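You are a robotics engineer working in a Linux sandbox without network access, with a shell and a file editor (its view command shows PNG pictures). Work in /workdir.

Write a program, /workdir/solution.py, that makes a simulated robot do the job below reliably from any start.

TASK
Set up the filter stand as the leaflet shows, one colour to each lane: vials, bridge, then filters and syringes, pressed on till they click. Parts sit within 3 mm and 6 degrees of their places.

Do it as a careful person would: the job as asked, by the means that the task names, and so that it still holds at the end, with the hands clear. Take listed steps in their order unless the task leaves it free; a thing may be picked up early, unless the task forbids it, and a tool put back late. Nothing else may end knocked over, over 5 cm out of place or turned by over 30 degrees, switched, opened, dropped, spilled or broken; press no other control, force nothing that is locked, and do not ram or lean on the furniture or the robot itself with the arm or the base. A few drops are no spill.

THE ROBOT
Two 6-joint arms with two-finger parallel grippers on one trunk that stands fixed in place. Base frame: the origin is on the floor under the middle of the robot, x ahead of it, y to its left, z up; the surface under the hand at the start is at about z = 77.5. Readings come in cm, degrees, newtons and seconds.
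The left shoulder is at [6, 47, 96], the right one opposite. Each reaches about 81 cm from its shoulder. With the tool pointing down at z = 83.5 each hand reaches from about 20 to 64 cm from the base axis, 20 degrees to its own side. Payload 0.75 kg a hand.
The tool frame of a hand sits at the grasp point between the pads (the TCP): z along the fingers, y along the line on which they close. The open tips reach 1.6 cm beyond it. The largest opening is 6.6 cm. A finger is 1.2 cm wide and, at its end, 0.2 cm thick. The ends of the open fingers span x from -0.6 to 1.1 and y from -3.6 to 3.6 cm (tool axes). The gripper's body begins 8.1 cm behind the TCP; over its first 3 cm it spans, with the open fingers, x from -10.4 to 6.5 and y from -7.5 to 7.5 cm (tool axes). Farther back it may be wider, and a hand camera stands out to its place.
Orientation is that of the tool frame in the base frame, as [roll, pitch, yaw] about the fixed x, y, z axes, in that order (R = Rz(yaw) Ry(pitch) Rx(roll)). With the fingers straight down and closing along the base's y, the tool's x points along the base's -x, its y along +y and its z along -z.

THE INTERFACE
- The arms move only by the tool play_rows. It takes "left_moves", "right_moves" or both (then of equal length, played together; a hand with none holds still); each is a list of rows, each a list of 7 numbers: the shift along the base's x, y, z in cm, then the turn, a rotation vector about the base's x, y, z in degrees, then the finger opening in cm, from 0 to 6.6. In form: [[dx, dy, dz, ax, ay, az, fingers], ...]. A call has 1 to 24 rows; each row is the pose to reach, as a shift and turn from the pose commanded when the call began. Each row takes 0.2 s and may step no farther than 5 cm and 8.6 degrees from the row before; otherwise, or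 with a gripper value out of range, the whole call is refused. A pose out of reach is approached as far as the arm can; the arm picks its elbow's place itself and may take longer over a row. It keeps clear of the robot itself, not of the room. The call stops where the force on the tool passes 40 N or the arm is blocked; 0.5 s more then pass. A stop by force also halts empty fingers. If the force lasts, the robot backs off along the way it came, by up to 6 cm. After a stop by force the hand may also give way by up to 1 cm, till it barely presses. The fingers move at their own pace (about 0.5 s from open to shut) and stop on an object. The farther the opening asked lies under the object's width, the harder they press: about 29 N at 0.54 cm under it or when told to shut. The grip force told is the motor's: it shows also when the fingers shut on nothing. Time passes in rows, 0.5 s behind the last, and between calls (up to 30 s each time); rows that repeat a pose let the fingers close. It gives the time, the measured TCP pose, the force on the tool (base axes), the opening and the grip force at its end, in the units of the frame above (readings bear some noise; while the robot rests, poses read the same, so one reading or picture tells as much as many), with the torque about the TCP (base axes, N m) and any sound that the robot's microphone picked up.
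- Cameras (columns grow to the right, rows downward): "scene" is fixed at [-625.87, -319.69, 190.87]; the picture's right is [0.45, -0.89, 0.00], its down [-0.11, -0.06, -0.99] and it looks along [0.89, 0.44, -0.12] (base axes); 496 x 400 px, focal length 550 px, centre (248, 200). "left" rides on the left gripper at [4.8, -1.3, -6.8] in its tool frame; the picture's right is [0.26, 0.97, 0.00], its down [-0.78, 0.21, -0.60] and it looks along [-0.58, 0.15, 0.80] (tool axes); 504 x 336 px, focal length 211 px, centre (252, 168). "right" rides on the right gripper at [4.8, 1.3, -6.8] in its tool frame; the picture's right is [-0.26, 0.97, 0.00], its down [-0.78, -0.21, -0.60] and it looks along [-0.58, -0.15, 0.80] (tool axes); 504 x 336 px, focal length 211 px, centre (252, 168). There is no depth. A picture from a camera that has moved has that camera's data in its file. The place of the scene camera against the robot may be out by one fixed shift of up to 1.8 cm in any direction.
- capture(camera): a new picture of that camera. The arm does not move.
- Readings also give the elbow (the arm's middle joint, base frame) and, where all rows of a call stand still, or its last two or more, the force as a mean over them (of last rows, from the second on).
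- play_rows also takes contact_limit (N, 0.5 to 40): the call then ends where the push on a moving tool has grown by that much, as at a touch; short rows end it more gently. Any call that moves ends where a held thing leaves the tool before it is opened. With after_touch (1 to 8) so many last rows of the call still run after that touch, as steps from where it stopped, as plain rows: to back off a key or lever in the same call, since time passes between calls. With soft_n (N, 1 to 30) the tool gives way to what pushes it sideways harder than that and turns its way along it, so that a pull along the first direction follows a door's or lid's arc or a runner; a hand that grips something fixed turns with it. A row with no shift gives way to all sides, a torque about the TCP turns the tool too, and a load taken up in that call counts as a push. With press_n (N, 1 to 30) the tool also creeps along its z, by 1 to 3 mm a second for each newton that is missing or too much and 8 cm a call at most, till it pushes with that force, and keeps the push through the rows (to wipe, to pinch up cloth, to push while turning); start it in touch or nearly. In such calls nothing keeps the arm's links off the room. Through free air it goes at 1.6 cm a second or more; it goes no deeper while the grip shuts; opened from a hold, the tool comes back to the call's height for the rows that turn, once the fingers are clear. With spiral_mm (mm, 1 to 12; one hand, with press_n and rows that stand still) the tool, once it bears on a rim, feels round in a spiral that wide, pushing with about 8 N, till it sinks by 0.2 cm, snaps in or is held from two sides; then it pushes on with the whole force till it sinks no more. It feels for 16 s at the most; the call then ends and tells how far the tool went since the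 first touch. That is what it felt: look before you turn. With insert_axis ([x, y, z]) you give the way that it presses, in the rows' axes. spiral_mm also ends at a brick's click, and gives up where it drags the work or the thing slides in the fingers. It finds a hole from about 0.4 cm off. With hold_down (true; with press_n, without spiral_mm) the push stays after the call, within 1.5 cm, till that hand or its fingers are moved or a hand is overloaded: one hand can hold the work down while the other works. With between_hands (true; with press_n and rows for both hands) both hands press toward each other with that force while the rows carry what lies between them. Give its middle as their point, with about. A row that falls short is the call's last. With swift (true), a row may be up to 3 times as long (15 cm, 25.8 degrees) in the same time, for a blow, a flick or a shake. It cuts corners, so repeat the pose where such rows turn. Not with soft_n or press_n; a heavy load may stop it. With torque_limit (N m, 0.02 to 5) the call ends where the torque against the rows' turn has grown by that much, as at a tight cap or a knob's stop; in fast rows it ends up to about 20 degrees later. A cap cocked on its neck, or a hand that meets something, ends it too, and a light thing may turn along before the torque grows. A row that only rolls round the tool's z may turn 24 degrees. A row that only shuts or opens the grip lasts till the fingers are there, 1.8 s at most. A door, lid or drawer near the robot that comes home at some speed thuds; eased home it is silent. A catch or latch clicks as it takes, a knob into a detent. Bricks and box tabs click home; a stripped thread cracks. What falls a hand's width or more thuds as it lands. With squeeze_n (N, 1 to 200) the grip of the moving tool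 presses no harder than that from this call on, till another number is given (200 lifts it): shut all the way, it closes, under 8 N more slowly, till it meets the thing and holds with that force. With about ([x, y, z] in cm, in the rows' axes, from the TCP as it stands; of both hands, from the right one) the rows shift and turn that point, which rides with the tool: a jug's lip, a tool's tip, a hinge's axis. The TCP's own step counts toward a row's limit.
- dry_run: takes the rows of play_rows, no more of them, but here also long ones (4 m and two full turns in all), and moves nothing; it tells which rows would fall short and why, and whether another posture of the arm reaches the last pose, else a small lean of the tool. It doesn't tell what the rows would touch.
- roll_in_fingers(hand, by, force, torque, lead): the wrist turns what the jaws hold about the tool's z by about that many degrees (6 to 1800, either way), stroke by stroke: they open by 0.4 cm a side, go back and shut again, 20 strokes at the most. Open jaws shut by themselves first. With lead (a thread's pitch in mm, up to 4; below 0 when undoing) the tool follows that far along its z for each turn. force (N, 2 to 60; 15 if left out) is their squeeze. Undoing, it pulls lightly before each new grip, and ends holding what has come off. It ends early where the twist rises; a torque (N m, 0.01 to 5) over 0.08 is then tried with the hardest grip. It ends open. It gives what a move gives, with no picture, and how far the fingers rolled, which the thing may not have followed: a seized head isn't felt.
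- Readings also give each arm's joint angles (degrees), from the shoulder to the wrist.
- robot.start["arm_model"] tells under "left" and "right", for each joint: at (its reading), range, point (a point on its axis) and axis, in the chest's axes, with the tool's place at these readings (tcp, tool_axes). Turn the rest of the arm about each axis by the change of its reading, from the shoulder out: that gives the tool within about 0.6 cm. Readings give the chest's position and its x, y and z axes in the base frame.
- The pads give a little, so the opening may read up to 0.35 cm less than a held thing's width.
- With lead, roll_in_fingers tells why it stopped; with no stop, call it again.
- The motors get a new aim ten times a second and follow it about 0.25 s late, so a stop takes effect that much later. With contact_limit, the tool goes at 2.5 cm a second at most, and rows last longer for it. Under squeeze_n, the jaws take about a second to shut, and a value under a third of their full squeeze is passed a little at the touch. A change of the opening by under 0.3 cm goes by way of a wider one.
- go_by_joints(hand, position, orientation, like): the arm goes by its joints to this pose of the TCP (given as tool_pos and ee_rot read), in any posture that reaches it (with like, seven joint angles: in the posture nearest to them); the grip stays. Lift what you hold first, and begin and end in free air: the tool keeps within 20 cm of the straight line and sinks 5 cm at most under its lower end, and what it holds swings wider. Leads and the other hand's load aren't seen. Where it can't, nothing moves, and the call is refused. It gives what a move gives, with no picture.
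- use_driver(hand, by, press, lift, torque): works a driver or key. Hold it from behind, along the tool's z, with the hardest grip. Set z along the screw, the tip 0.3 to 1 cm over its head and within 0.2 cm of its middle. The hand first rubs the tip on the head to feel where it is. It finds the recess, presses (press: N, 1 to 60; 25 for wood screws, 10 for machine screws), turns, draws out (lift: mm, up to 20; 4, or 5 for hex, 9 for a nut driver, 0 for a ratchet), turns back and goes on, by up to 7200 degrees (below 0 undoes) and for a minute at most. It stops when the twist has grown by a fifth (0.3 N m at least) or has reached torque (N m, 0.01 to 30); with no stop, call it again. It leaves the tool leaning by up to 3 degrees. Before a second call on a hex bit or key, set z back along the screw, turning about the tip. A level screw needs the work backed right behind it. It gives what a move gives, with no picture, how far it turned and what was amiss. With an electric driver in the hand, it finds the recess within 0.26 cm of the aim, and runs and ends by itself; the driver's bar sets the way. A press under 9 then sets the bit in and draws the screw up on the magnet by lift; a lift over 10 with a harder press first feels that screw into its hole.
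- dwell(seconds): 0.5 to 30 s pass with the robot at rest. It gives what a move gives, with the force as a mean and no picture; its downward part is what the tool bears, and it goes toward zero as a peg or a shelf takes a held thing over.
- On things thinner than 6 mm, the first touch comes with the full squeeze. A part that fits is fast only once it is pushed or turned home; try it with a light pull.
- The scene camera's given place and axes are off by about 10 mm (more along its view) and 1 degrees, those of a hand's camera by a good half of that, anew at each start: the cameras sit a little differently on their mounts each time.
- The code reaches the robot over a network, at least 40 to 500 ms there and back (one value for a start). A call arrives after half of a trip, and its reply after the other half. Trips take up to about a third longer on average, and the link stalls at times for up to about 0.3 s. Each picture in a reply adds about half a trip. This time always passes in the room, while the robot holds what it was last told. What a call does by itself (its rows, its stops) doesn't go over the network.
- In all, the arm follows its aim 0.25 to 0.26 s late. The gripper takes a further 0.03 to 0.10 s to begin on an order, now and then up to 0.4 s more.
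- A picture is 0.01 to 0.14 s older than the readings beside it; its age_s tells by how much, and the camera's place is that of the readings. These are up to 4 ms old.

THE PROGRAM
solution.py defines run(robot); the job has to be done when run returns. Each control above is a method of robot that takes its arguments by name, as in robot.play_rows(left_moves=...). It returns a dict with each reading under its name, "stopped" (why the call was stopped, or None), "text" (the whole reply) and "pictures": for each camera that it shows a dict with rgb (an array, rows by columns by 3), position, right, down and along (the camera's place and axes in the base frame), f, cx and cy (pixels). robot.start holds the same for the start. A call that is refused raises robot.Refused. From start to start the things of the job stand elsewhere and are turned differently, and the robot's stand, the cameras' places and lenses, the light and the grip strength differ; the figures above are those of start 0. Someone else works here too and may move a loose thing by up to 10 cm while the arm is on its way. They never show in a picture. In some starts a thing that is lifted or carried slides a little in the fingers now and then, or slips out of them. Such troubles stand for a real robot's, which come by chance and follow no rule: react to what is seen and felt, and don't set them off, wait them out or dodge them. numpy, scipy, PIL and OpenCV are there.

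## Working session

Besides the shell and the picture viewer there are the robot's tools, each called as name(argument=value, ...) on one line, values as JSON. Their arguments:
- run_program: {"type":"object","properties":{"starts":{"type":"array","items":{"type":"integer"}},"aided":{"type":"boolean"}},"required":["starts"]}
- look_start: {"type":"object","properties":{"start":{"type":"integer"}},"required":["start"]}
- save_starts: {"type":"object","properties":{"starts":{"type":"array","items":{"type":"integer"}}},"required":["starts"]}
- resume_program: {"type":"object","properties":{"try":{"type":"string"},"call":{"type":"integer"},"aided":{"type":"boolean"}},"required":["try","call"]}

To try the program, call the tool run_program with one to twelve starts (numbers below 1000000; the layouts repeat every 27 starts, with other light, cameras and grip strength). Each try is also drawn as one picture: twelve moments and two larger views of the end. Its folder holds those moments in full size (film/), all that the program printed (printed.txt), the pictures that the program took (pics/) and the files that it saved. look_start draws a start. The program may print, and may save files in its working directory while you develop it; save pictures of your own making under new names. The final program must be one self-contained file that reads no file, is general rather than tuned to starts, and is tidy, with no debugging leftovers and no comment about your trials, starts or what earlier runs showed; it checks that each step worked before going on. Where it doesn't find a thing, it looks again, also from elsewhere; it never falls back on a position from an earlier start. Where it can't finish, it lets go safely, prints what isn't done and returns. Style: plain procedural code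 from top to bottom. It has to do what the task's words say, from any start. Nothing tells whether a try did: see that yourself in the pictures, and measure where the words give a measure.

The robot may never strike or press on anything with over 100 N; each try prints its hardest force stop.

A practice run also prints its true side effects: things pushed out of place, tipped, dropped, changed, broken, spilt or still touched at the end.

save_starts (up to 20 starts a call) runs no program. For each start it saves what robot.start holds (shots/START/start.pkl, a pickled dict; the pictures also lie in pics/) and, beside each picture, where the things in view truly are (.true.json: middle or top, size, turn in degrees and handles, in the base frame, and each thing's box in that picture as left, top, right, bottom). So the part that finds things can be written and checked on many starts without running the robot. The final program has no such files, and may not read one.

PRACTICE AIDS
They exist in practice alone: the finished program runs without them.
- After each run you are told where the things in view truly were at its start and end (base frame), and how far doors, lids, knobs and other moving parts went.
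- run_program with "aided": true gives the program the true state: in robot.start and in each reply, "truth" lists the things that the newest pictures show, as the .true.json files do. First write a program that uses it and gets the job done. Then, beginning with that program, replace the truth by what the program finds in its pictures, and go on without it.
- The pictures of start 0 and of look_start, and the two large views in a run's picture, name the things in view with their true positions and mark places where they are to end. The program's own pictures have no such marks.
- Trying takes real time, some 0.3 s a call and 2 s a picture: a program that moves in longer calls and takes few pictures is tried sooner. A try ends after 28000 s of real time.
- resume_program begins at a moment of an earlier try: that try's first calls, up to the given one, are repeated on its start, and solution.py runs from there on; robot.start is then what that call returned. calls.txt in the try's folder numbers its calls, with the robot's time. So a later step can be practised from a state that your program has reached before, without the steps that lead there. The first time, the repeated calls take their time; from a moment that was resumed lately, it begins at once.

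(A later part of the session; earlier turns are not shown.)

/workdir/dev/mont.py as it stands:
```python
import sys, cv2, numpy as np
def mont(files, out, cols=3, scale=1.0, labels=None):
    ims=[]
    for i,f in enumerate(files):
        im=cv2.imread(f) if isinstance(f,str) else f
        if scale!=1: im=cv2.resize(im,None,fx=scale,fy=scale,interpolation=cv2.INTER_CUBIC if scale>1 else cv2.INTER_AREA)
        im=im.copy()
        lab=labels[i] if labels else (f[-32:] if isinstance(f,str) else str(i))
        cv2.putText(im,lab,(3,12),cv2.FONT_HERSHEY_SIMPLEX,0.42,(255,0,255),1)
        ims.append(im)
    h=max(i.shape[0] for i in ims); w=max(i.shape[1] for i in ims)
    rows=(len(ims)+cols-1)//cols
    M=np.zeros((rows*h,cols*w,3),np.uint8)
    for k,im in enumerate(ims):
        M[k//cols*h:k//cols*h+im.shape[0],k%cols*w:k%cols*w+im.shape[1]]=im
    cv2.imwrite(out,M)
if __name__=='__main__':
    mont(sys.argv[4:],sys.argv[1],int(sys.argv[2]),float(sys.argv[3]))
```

View /workdir/view/a.png

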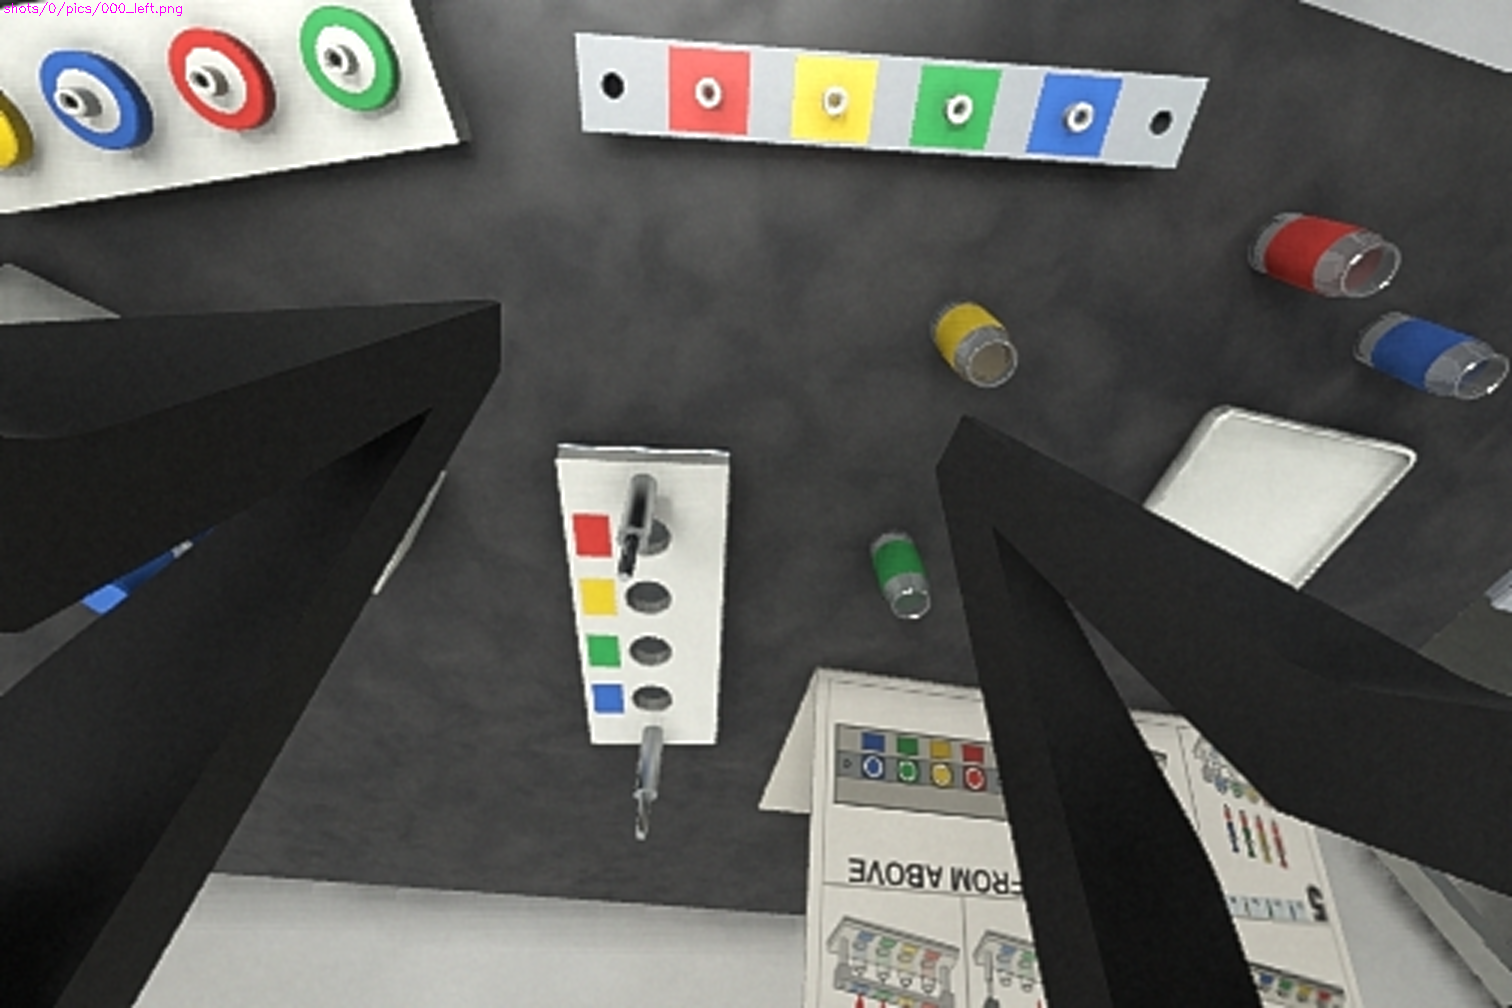

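View /workdir/view/b.png

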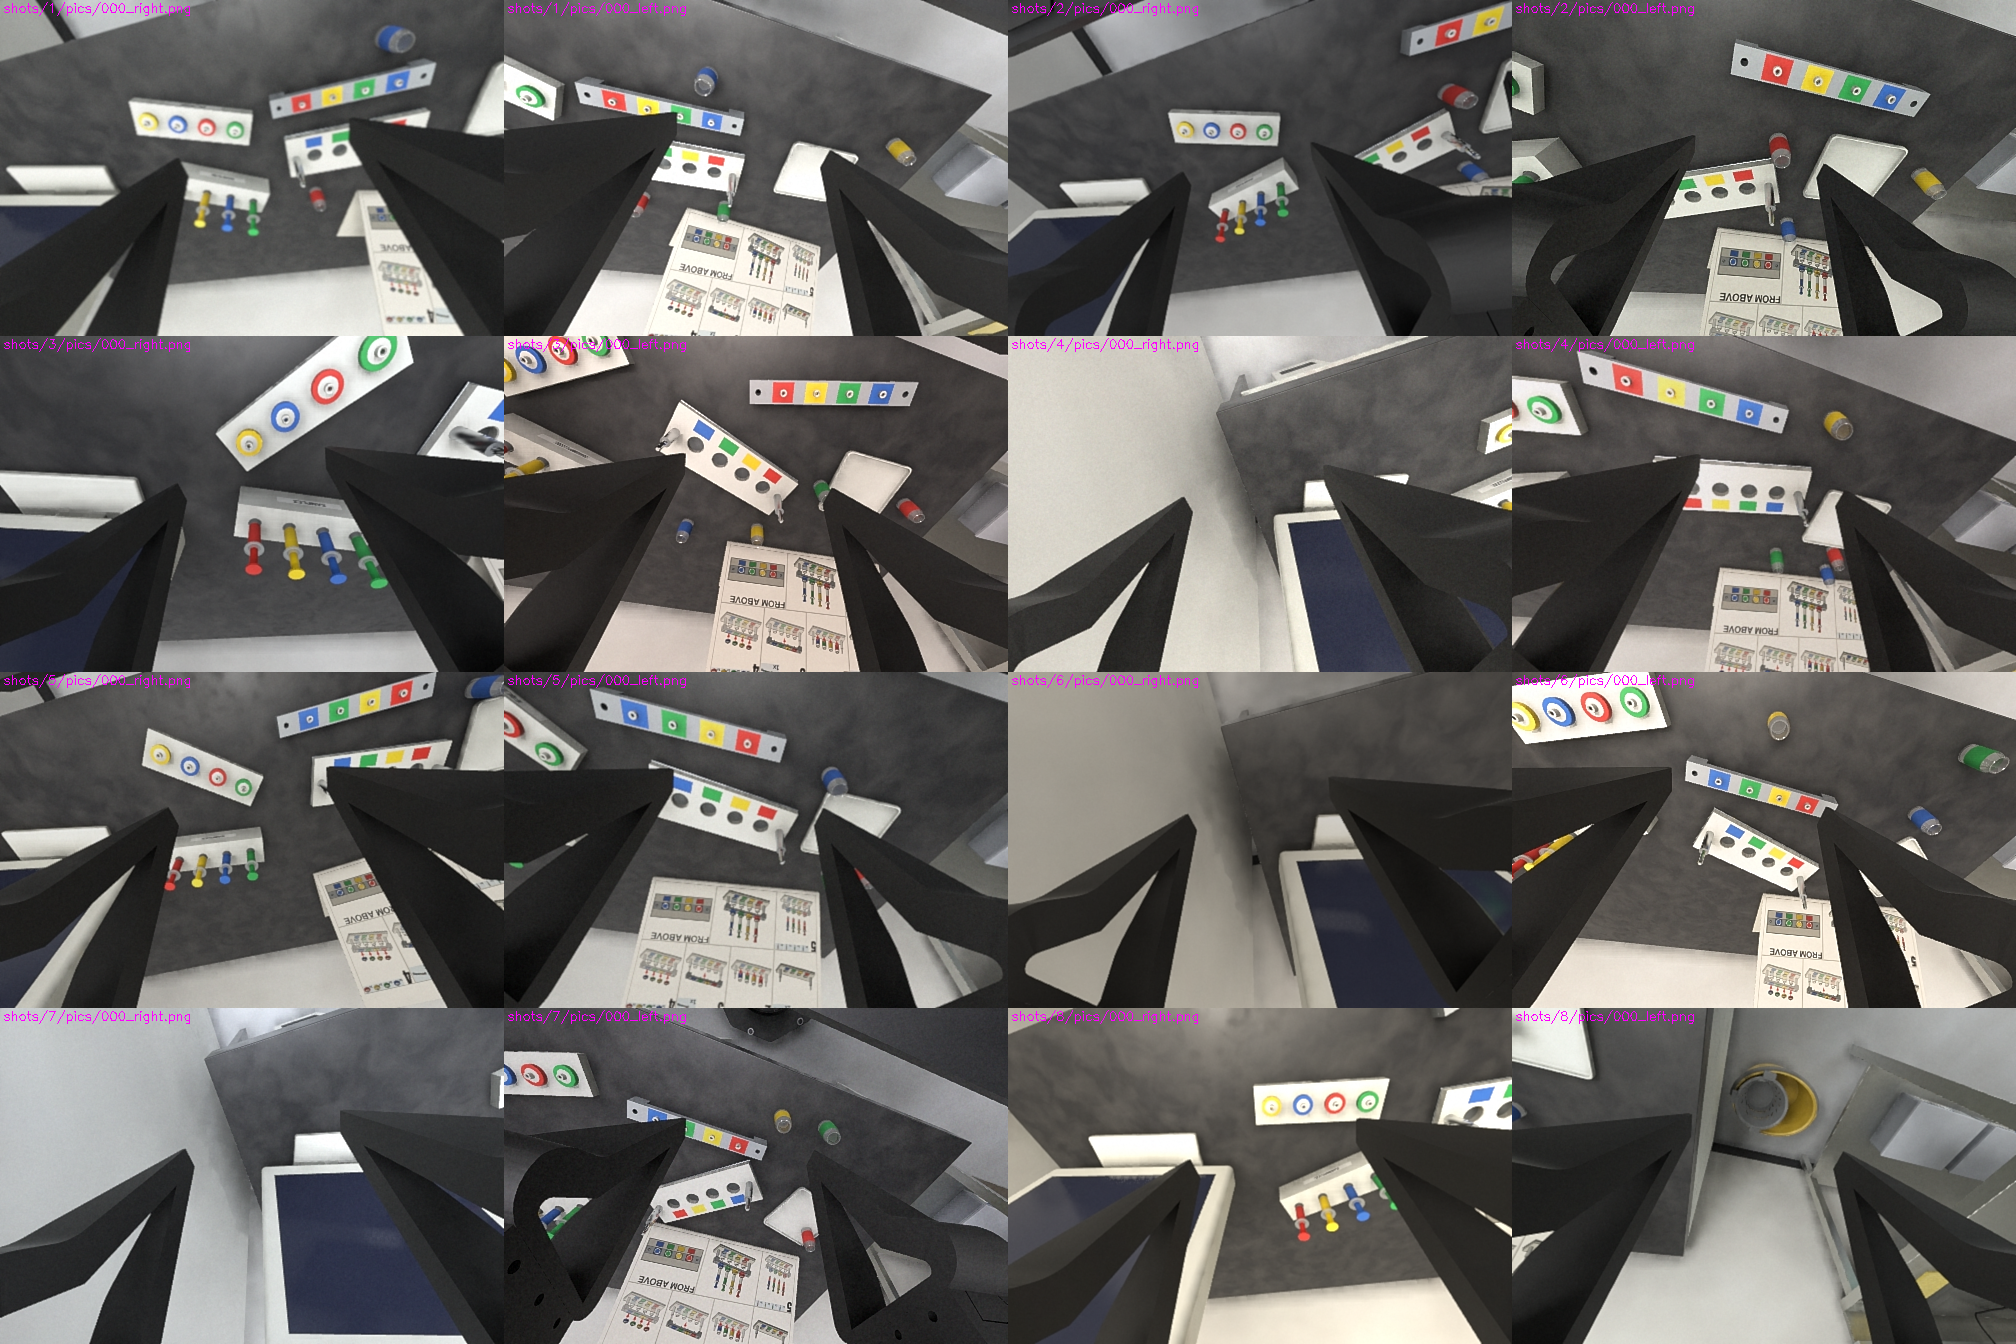

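```bash
cd /workdir; cat > dev/layouts.py <<'E'
import json, numpy as np
def things(s):
    out={}
    for c in ('scene','left','right'):
        for x in json.load(open(f'/workdir/shots/{s}/pics/000_{c}.true.json'))['things']:
            out[(x['name'],tuple(x['centre']))]=x
    return list(out.values())
if __name__=='__main__':
    SL=np.array([6,47]);SR=np.array([6,-47])
    for s in range(27):
        t=things(s)
        st=[x for x in t if x['name']=='filter stand'][0]
        u=np.array([np.cos(np.radians(st['yaw'])),np.sin(np.radians(st['yaw']))])
        lanes=[np.array(st['centre'][:2])+u*k*4.4 for k in(-1.5,-.5,.5,1.5)]
        def d(ps,S): 
            v=[np.linalg.norm(np.array(p[:2])-S) for p in ps]
            return '%2.0f-%2.0f'%(min(v),max(v)) if v else '  -  '
        g=lambda n:[x['centre'] for x in t if x['name']==n]
        print('%2d'%s,'lanes L',d(lanes,SL),'R',d(lanes,SR),'| vial L',d(g('collecting vial'),SL),len(g('collecting vial')),'| bridge L',d(g('port bridge'),SL),'R',d(g('port bridge'),SR),'| filt L',d(g('disc filter'),SL),'R',d(g('disc filter'),SR),'| syr L',d(g('sample syringe'),SL),'R',d(g('sample syringe'),SR), 'dyaw',(([x for x in t if x['name']=='port bridge'][0]['yaw']-st['yaw'])+180)%360-180, [(x['centre'],x['size'],x['yaw']) for x in t if x['name'] in('monitor','vial tray')])
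E
python3 dev/layouts.py
python3 dev/mont.py view/b.png 4 1 $(for i in 9 10 11 12 13 14 15 16 17 18; do echo shots/$i/pics/000_right.png shots/$i/pics/000_left.png; done)
python3 dev/mont.py view/c.png 4 1 $(for i in 19 20 21 22 23 24 25 26 27 28; do echo shots/$i/pics/000_right.png shots/$i/pics/000_left.png; done)
python3 dev/mont.py view/a.png 4 1 $(for i in 0 1 2 3 4 5 6 7; do echo shots/$i/pics/000_scene.png; done)
```

```text
 0 lanes L 57-67 R 77-87 | vial L 23-48 4 | bridge L 34-34 R 72-72 | filt L 53-68 R 45-53 | syr L 68-75 R 51-65 dyaw 91.0 []
 1 lanes L 63-72 R 61-70 | vial L 33-81 4 | bridge L 61-61 R 56-56 | filt L 80-91 R 34-45 | syr L 89-97 R 49-60 dyaw -180.0 [([49.0, 27.0, 78.1], [14.0, 14.0, 1.2], -90.0)]
 2 lanes L 63-74 R 69-74 | vial L 41-65 3 | bridge L 42-42 R 69-69 | filt L 78-89 R 33-44 | syr L 84-99 R 54-55 dyaw 158.0 [([49.0, 27.0, 78.1], [14.0, 14.0, 1.2], -90.0)]
 3 lanes L 45-47 R 75-88 | vial L 40-64 4 | bridge L 25-25 R 87-87 | filt L 51-67 R 49-56 | syr L 66-74 R 56-70 dyaw -144.0 []
 4 lanes L 55-65 R 67-75 | vial L 40-66 4 | bridge L 57-57 R 56-56 | filt L 76-91 R 43-48 | syr L 97-97 R 59-59 dyaw -9.0 [([59.4, -61.6, 95.5], [36.0, 19.0, 36.0], -102.0), ([54.0, 32.0, 78.1], [14.0, 14.0, 1.2], -90.0)]
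 5 lanes L 59-68 R 55-65 | vial L 44-50 2 | bridge L 60-60 R 48-48 | filt L 83-92 R 26-40 | syr L 91-104 R 46-51 dyaw 7.0 [([44.0, 22.0, 78.1], [14.0, 14.0, 1.2], -90.0)]
 6 lanes L 59-60 R 78-90 | vial L 25-55 4 | bridge L 48-48 R 74-74 | filt L 57-72 R 45-53 | syr L 81-86 R 61-61 dyaw 17.0 [([54.4, -46.6, 95.5], [36.0, 19.0, 36.0], -102.0)]
 7 lanes L 59-72 R 69-71 | vial L 36-54 3 | bridge L 58-58 R 58-58 | filt L 77-87 R 38-40 | syr L 90-95 R 64-65 dyaw 142.0 [([54.4, -66.6, 95.5], [36.0, 19.0, 36.0], -102.0)]
 8 lanes L 67-76 R 54-64 | vial L 65-65 1 | bridge L 64-64 R 41-41 | filt L 89-102 R 34-40 | syr L 94-110 R 53-55 dyaw -158.0 [([49.4, -76.6, 95.5], [36.0, 19.0, 36.0], -102.0), ([44.0, 17.0, 78.1], [14.0, 14.0, 1.2], -90.0)]
 9 lanes L 46-52 R 76-87 | vial L 27-66 4 | bridge L 37-37 R 72-72 | filt L 54-66 R 41-56 | syr L 62-73 R 55-67 dyaw 166.0 []
10 lanes L 43-48 R 78-90 | vial L 24-55 3 | bridge L 41-41 R 68-68 | filt L 58-62 R 57-61 | syr L   -   R   -   dyaw -175.0 [([49.4, -41.6, 95.5], [36.0, 19.0, 36.0], -102.0), ([44.0, 52.0, 78.1], [14.0, 14.0, 1.2], -90.0)]
11 lanes L 68-78 R 59-68 | vial L 41-60 3 | bridge L 64-64 R 44-44 | filt L 80-94 R 41-47 | syr L 92-101 R 55-64 dyaw 81.0 [([49.0, 27.0, 78.1], [14.0, 14.0, 1.2], -90.0)]
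12 lanes L 63-71 R 66-76 | vial L 36-59 4 | bridge L 61-61 R 54-54 | filt L 90-95 R 45-47 | syr L 98-98 R 62-62 dyaw -6.0 [([54.4, -66.6, 95.5], [36.0, 19.0, 36.0], -102.0), ([49.4, 26.5, 78.1], [14.0, 14.0, 1.2], -95.0)]
13 lanes L 59-69 R 63-71 | vial L 48-59 3 | bridge L 68-68 R 47-47 | filt L 79-92 R 44-52 | syr L 91-96 R 57-69 dyaw -18.0 [([59.4, -61.6, 95.5], [36.0, 19.0, 36.0], -102.0)]
14 lanes L 64-74 R 65-72 | vial L 36-49 4 | bridge L 57-57 R 52-52 | filt L 75-79 R 35-39 | syr L 85-97 R 49-56 dyaw -28.0 [([54.4, -66.6, 95.5], [36.0, 19.0, 36.0], -102.0), ([55.1, 25.2, 78.1], [14.0, 14.0, 1.2], -91.0)]
15 lanes L 69-74 R 62-73 | vial L 29-57 4 | bridge L 56-56 R 60-60 | filt L 79-92 R 37-45 | syr L 88-101 R 55-58 dyaw 7.0 []
16 lanes L 63-74 R 64-71 | vial L 40-58 4 | bridge L 63-63 R 57-57 | filt L 86-97 R 40-49 | syr L 90-104 R 63-64 dyaw -3.0 []
17 lanes L 47-54 R 77-88 | vial L 24-64 4 | bridge L 38-38 R 76-76 | filt L 57-71 R 44-55 | syr L 65-80 R 62-64 dyaw -174.0 []
18 lanes L 40-47 R 77-88 | vial L 38-57 4 | bridge L 27-27 R 91-91 | filt L 54-69 R 44-53 | syr L   -   R   -   dyaw -5.0 [([49.4, -41.6, 95.5], [36.0, 19.0, 36.0], -102.0)]
19 lanes L 65-76 R 59-66 | vial L 43-74 4 | bridge L 61-61 R 55-55 | filt L 86-100 R 35-40 | syr L 96-103 R 49-59 dyaw -19.0 [([49.0, 22.0, 78.1], [14.0, 14.0, 1.2], -90.0)]
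20 lanes L 59-68 R 50-61 | vial L 35-77 4 | bridge L 51-51 R 53-53 | filt L 84-96 R 20-30 | syr L 90-106 R 44-49 dyaw 20.0 [([44.0, 17.0, 78.1], [14.0, 14.0, 1.2], -90.0)]
21 lanes L 44-51 R 77-88 | vial L 20-64 4 | bridge L 35-35 R 74-74 | filt L 55-67 R 46-59 | syr L 62-74 R 57-66 dyaw -34.0 []
22 lanes L 61-73 R 61-67 | vial L 35-59 2 | bridge L 49-49 R 58-58 | filt L 76-88 R 33-45 | syr L 86-95 R 52-55 dyaw 108.0 [([46.5, 26.2, 78.1], [14.0, 14.0, 1.2], -97.0), ([54.4, -61.6, 95.5], [36.0, 19.0, 36.0], -102.0)]
23 lanes L 60-69 R 57-67 | vial L 24-65 4 | bridge L 56-56 R 51-51 | filt L 83-93 R 26-27 | syr L 85-101 R 46-49 dyaw 3.0 [([44.0, 22.0, 78.1], [14.0, 14.0, 1.2], -90.0), ([49.4, -71.6, 95.5], [36.0, 19.0, 36.0], -102.0)]
24 lanes L 56-61 R 81-92 | vial L 25-48 3 | bridge L 44-44 R 76-76 | filt L 66-74 R 46-61 | syr L 73-87 R 64-67 dyaw 5.0 [([54.4, -46.6, 95.5], [36.0, 19.0, 36.0], -102.0)]
25 lanes L 54-66 R 72-78 | vial L 31-43 4 | bridge L 48-48 R 64-64 | filt L 65-81 R 35-44 | syr L 80-94 R 61-64 dyaw -26.0 []
26 lanes L 55-68 R 79-86 | vial L 23-45 4 | bridge L 38-38 R 81-81 | filt L 60-71 R 50-63 | syr L 65-77 R 58-68 dyaw 92.0 []
```

View /workdir/view/a.png

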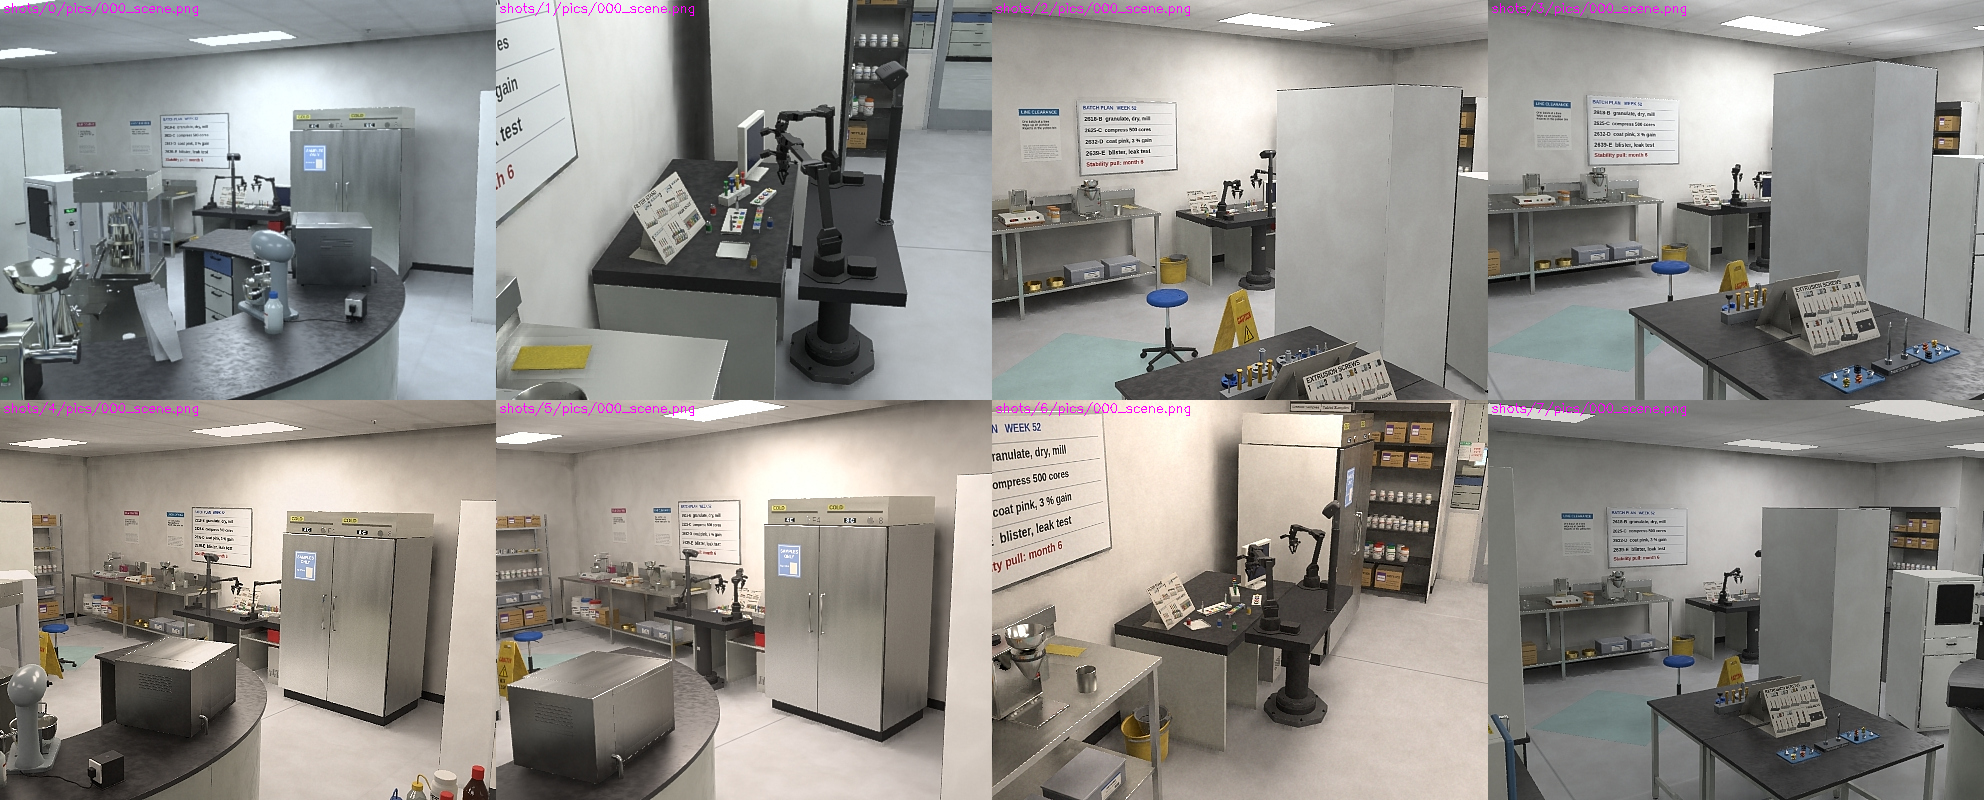

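View /workdir/view/c.png

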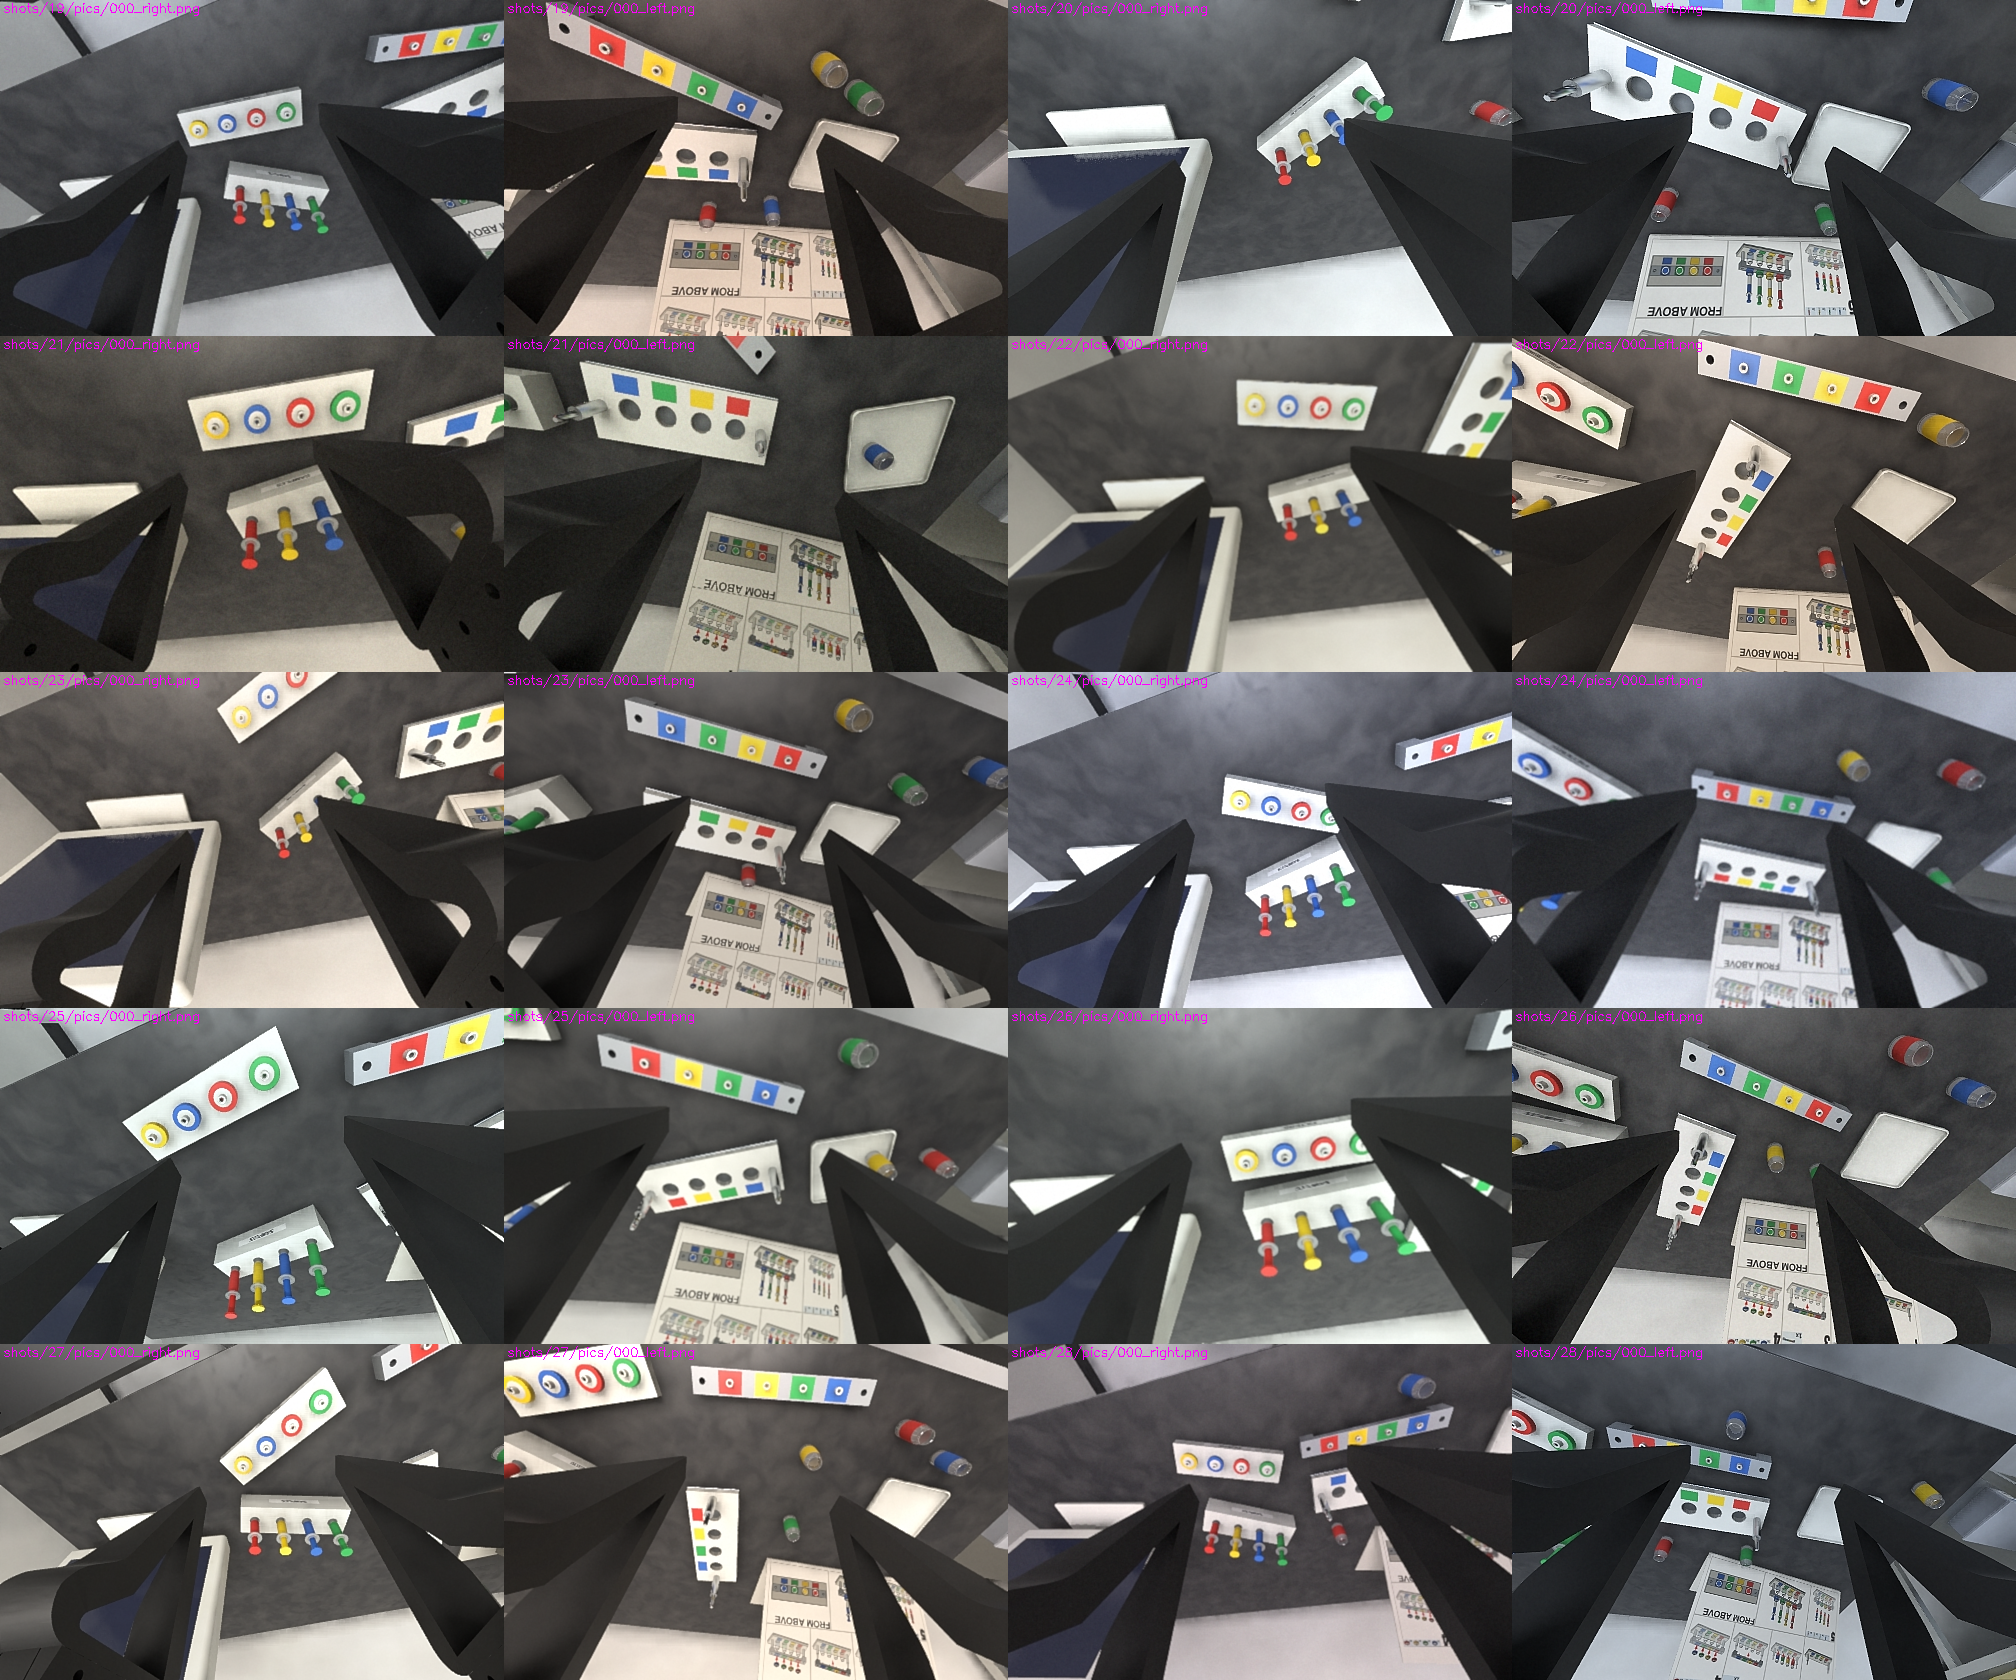

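```bash
cd /workdir; cat > dev/base.py <<'E'
import time, pickle
import numpy as np
from scipy.spatial.transform import Rotation as Rot

LOG = []

def rotm(rpy):
    return Rot.from_euler('xyz', rpy, degrees=True).as_matrix()

def pose(r, h):
    return np.array(r[h + '_tool_pos'], float), rotm(r[h + '_ee_rot'])

def tool_rot(az, tilt, roll=0.0):
    """Tool leaning by tilt from straight down toward azimuth az."""
    return Rot.from_euler('ZY', [az, -tilt], degrees=True).as_matrix() @ np.diag([-1., 1, -1]) @ Rot.from_euler('z', roll, degrees=True).as_matrix()

class Dev:
    def __init__(s, robot):
        s.robot = robot; s.r = robot.start; s.op = {'left': 6.6, 'right': 6.6}
        s.keep('start', robot.start)
    def keep(s, tag, r):
        s.r = r if 'left_tool_pos' in r else s.r
        LOG.append((tag, r))
        return r
    def play(s, tag='', **kw):
        t = time.time()
        r = s.robot.play_rows(**kw)
        r['kw'] = kw
        print(tag, 'real %.1f' % (time.time() - t), 't', r.get('time_s'), 'stopped', r['stopped'], list(r.get('pictures', {})))
        return s.keep(tag, r)
    def move(s, h, p, R=None, op=None, step=3.0, tag='', hold=1, **kw):
        p0, R0 = pose(s.r, h)
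        if R is None: R = R0
        if op is not None: s.op[h] = op
        d = np.array(p) - p0; rv = Rot.from_matrix(R @ R0.T).as_rotvec(degrees=True)
        n = max(1, int(np.ceil(max(np.linalg.norm(d) / step, np.linalg.norm(rv) / 7.5))))
        m = int(np.ceil(n / 22)); n = int(np.ceil(n / m))
        for _ in range(m):
            rows = [[*(d / m * k / n), *(rv / m * k / n), s.op[h]] for k in range(1, n + 1)]
            rows += [rows[-1]] * hold
            r = s.play(tag, **{h + '_moves': [[float(v) for v in x] for x in rows]}, **kw)
            if r['stopped']: break
        p1, R1 = pose(r, h)
        print('   err', np.round(p1 - p, 2), np.round(Rot.from_matrix(R1 @ R.T).as_rotvec(degrees=True), 1), 'F', r[h + '_wrist_force'], 'q', r[h + '_joint angles'])
        return r
    def cap(s, cam, tag=''):
        t = time.time()
        r = s.robot.capture(camera=cam)
        print('cap', cam, tag, 'real %.1f' % (time.time() - t))
        return s.keep(tag, r)
    def save(s):
        pickle.dump(LOG, open('log.pkl', 'wb'))
E
cat > dev/e1.py <<'E'
def run(robot):
    d = Dev(robot)
    try:
        r = d.move('left', [50, 35, 100], tool_rot(0, 20), tag='leaf')
        print(r['text'])
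        r = d.cap('left', 'leaf'); print(r.keys()); print(r['text'])
        d.move('left', [60, 35, 98], tool_rot(0, 20), tag='leaf2'); d.cap('left')
        d.move('left', [60, 28, 98], tool_rot(0, 20), op=0.0, tag='leaf3'); d.cap('left')
        d.move('left', [60, 42, 98], tool_rot(0, 20), op=6.6, tag='leaf4'); d.cap('left')
        d.move('left', [45, 15, 100], tool_rot(-30, 0), op=6.6, tag='st'); d.cap('left')
        print(robot.dry_run(left_moves=[[30,0,0,0,0,0,6.6]])['text'])
    finally:
        d.save()
E
cat dev/base.py dev/e1.py > solution.py
```

```text
(no output)
```

run_program(starts=[0], aided=true)

```text
start 0: the program ran to its end; ended at 11 s after 11 calls; force stops 0; side effects: none; picture: runs/004_start0/film.png
truly, at the start (base frame, cm): filter stand middle [59.4, 15.6, 82.5], turned 9.0 degrees; port bridge middle [27.5, 21.3, 79.3], turned 100.0 degrees; collecting vial middle [28.6, 42.9, 80.3], turned 114.0 degrees; collecting vial middle [36.0, 28.6, 80.3], turned -139.0 degrees; collecting vial middle [50.9, 30.3, 80.3], turned -89.0 degrees; collecting vial middle [31.6, 52.0, 80.3], turned -123.0 degrees; disc filter middle [32.7, -4.7, 79.9], turned -69.0 degrees; sample syringe middle [47.1, -16.1, 84.4], turned -112.0 degrees; disc filter middle [36.3, -14.4, 79.9], turned -69.0 degrees; sample syringe middle [49.1, -11.3, 84.4], turned -112.0 degrees; disc filter middle [30.9, 0.2, 79.9], turned -69.0 degrees; sample syringe middle [52.9, -1.6, 84.4], turned -112.0 degrees; disc filter middle [34.5, -9.5, 79.9], turned -69.0 degrees; sample syringe middle [51.0, -6.4, 84.4], turned -112.0 degrees; filter block middle [33.6, -7.1, 78.5], turned -69.0 degrees; syringe block middle [50.0, -8.9, 79.9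], turned -112.0 degrees
truly, at the end (base frame, cm): filter stand middle [59.4, 15.6, 82.5], turned 9.0 degrees; port bridge middle [27.5, 21.3, 79.3], turned 100.0 degrees; collecting vial middle [50.9, 30.3, 80.3], turned -89.0 degrees; disc filter middle [32.7, -4.7, 79.9], turned -69.0 degrees; sample syringe middle [47.1, -16.1, 84.4], turned -112.0 degrees; disc filter middle [36.3, -14.4, 79.9], turned -69.0 degrees; sample syringe middle [49.1, -11.3, 84.4], turned -112.0 degrees; disc filter middle [30.9, 0.2, 79.9], turned -69.0 degrees; sample syringe middle [52.9, -1.6, 84.4], turned -112.0 degrees; disc filter middle [34.5, -9.5, 79.9], turned -69.0 degrees; sample syringe middle [51.0, -6.4, 84.4], turned -112.0 degrees; filter block middle [33.6, -7.1, 78.5], turned -69.0 degrees; syringe block middle [50.0, -8.9, 79.9], turned -112.0 degrees; monitor middle [49.4, -41.6, 95.5], turned -102.0 degrees
leaf real 2.4 t 2.8 stopped None []
   err [-0.19 -0.02  0.59] [-0.8 -0.1 -0.2] F [0.0, -0.3, 4.4] q [17.6, 6.6, 0.0, 94.6, -5.9, 59.6, 19.6]
time_s: 2.8
left_tool_pos: [49.81, 34.98, 100.59]
left_ee_rot: [-179.1, 20.1, -179.9]
left_wrist_force: [0.0, -0.3, 4.4]
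left_wrist_torque: [0.12, 0.23, 0.07]
left_opening: 6.59
left_finger_force: 0.1
left_joint angles: [17.6, 6.6, 0.0, 94.6, -5.9, 59.6, 19.6]
left_elbow: [14.91, 44.21, 125.1]
right_tool_pos: [27.67, -8.76, 106.04]
right_ee_rot: [-179.3, -0.3, 180.0]
right_wrist_force: [-4.3, -6.0, -4.6]
right_wrist_torque: [0.24, -0.06, -0.03]
right_opening: 6.59
right_finger_force: 0.2
right_joint angles: [60.5, 16.9, 0.0, 67.3, -0.1, 96.6, 60.5]
right_elbow: [13.11, -34.5, 123.0]
left joints allow a turn about the tool's z of: [190.0, -150.0]
chest position: [0.0, -0.01, 96.0]
chest axes: [[1.0, 0.0, 0.0], [0.0, 1.0, 0.0], [0.0, 0.0, 1.0]]
cap left leaf real 1.6
dict_keys(['stopped', 'text', 'taken', 'truth', 'pictures'])
taken
leaf2 real 1.3 t 4.5 stopped None []
   err [-0.19 -0.05 -0.57] [ 0.   0.2 -0.3] F [-14.1, 4.1, -3.2] q [14.3, 26.8, 0.0, 70.7, -5.3, 63.5, 15.6]
cap left  real 0.8
leaf3 real 1.1 t 6.0 stopped None []
   err [0.14 0.31 0.06] [0.2 0.3 0.1] F [-15.8, 6.3, -4.6] q [21.6, 32.2, 0.0, 60.4, -7.9, 69.3, 23.2]
cap left  real 1.4
leaf4 real 1.4 t 7.9 stopped None []
   err [ 0.14 -0.43 -1.83] [0.3 1.8 0.1] F [16.5, -1.8, 1.2] q [6.6, 26.3, 0.0, 73.5, -2.7, 62.2, 7.5]
cap left  real 0.9
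st real 2.2 t 11.0 stopped None []
   err [0.08 0.44 1.78] [-1.2 -1.7  0.2] F [-12.9, 10.9, -5.7] q [39.0, 28.6, 0.0, 57.1, -0.1, 92.3, 9.1]
cap left  real 1.4
left hand would fall short: row 1 (row 1: the arm is stretched; short by 23.5 cm and 0.0 degrees; no clear posture reaches the last pose from here)
```

```bash
cd /workdir; ls -R runs/004_start0; cat runs/004_start0/calls.txt | cut -c1-200; python3 - <<'E'
import cv2,glob
fs=sorted(glob.glob('runs/004_start0/pics/*left.png'))
print(fs)
import sys; sys.path.insert(0,'dev')
from mont import mont
mont([cv2.rotate(cv2.imread(f),cv2.ROTATE_180) for f in fs[1:5]],'view/a.png',2,2)
E
```

```text
runs/004_start0:
calls.txt
film
film.png
log.pkl
pics
printed.txt
solution.py

runs/004_start0/film:
00_0s.png
01_0s.png
02_6s.png
03_6s.png
04_6s.png
05_6s.png
06_11s.png
07_11s.png
08_11s.png
09_11s.png
10_11s.png
11_11s.png

runs/004_start0/pics:
000_left.json
000_left.png
000_right.json
000_right.png
000_scene.json
000_scene.png
002_left.json
002_left.png
004_left.json
004_left.png
007_left.json
007_left.png
009_left.json
009_left.png
012_left.json
012_left.png
1 2.8 s play_rows
2 2.8 s capture
3 4.5 s play_rows
4 4.5 s capture
5 6.0 s play_rows
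6 6.0 s capture
7 7.9 s play_rows
8 8.0 s capture
9 11.0 s play_rows
10 11.1 s capture
11 11.2 s dry_run
['runs/004_start0/pics/000_left.png', 'runs/004_start0/pics/002_left.png', 'runs/004_start0/pics/004_left.png', 'runs/004_start0/pics/007_left.png', 'runs/004_start0/pics/009_left.png', 'runs/004_start0/pics/012_left.png']
```

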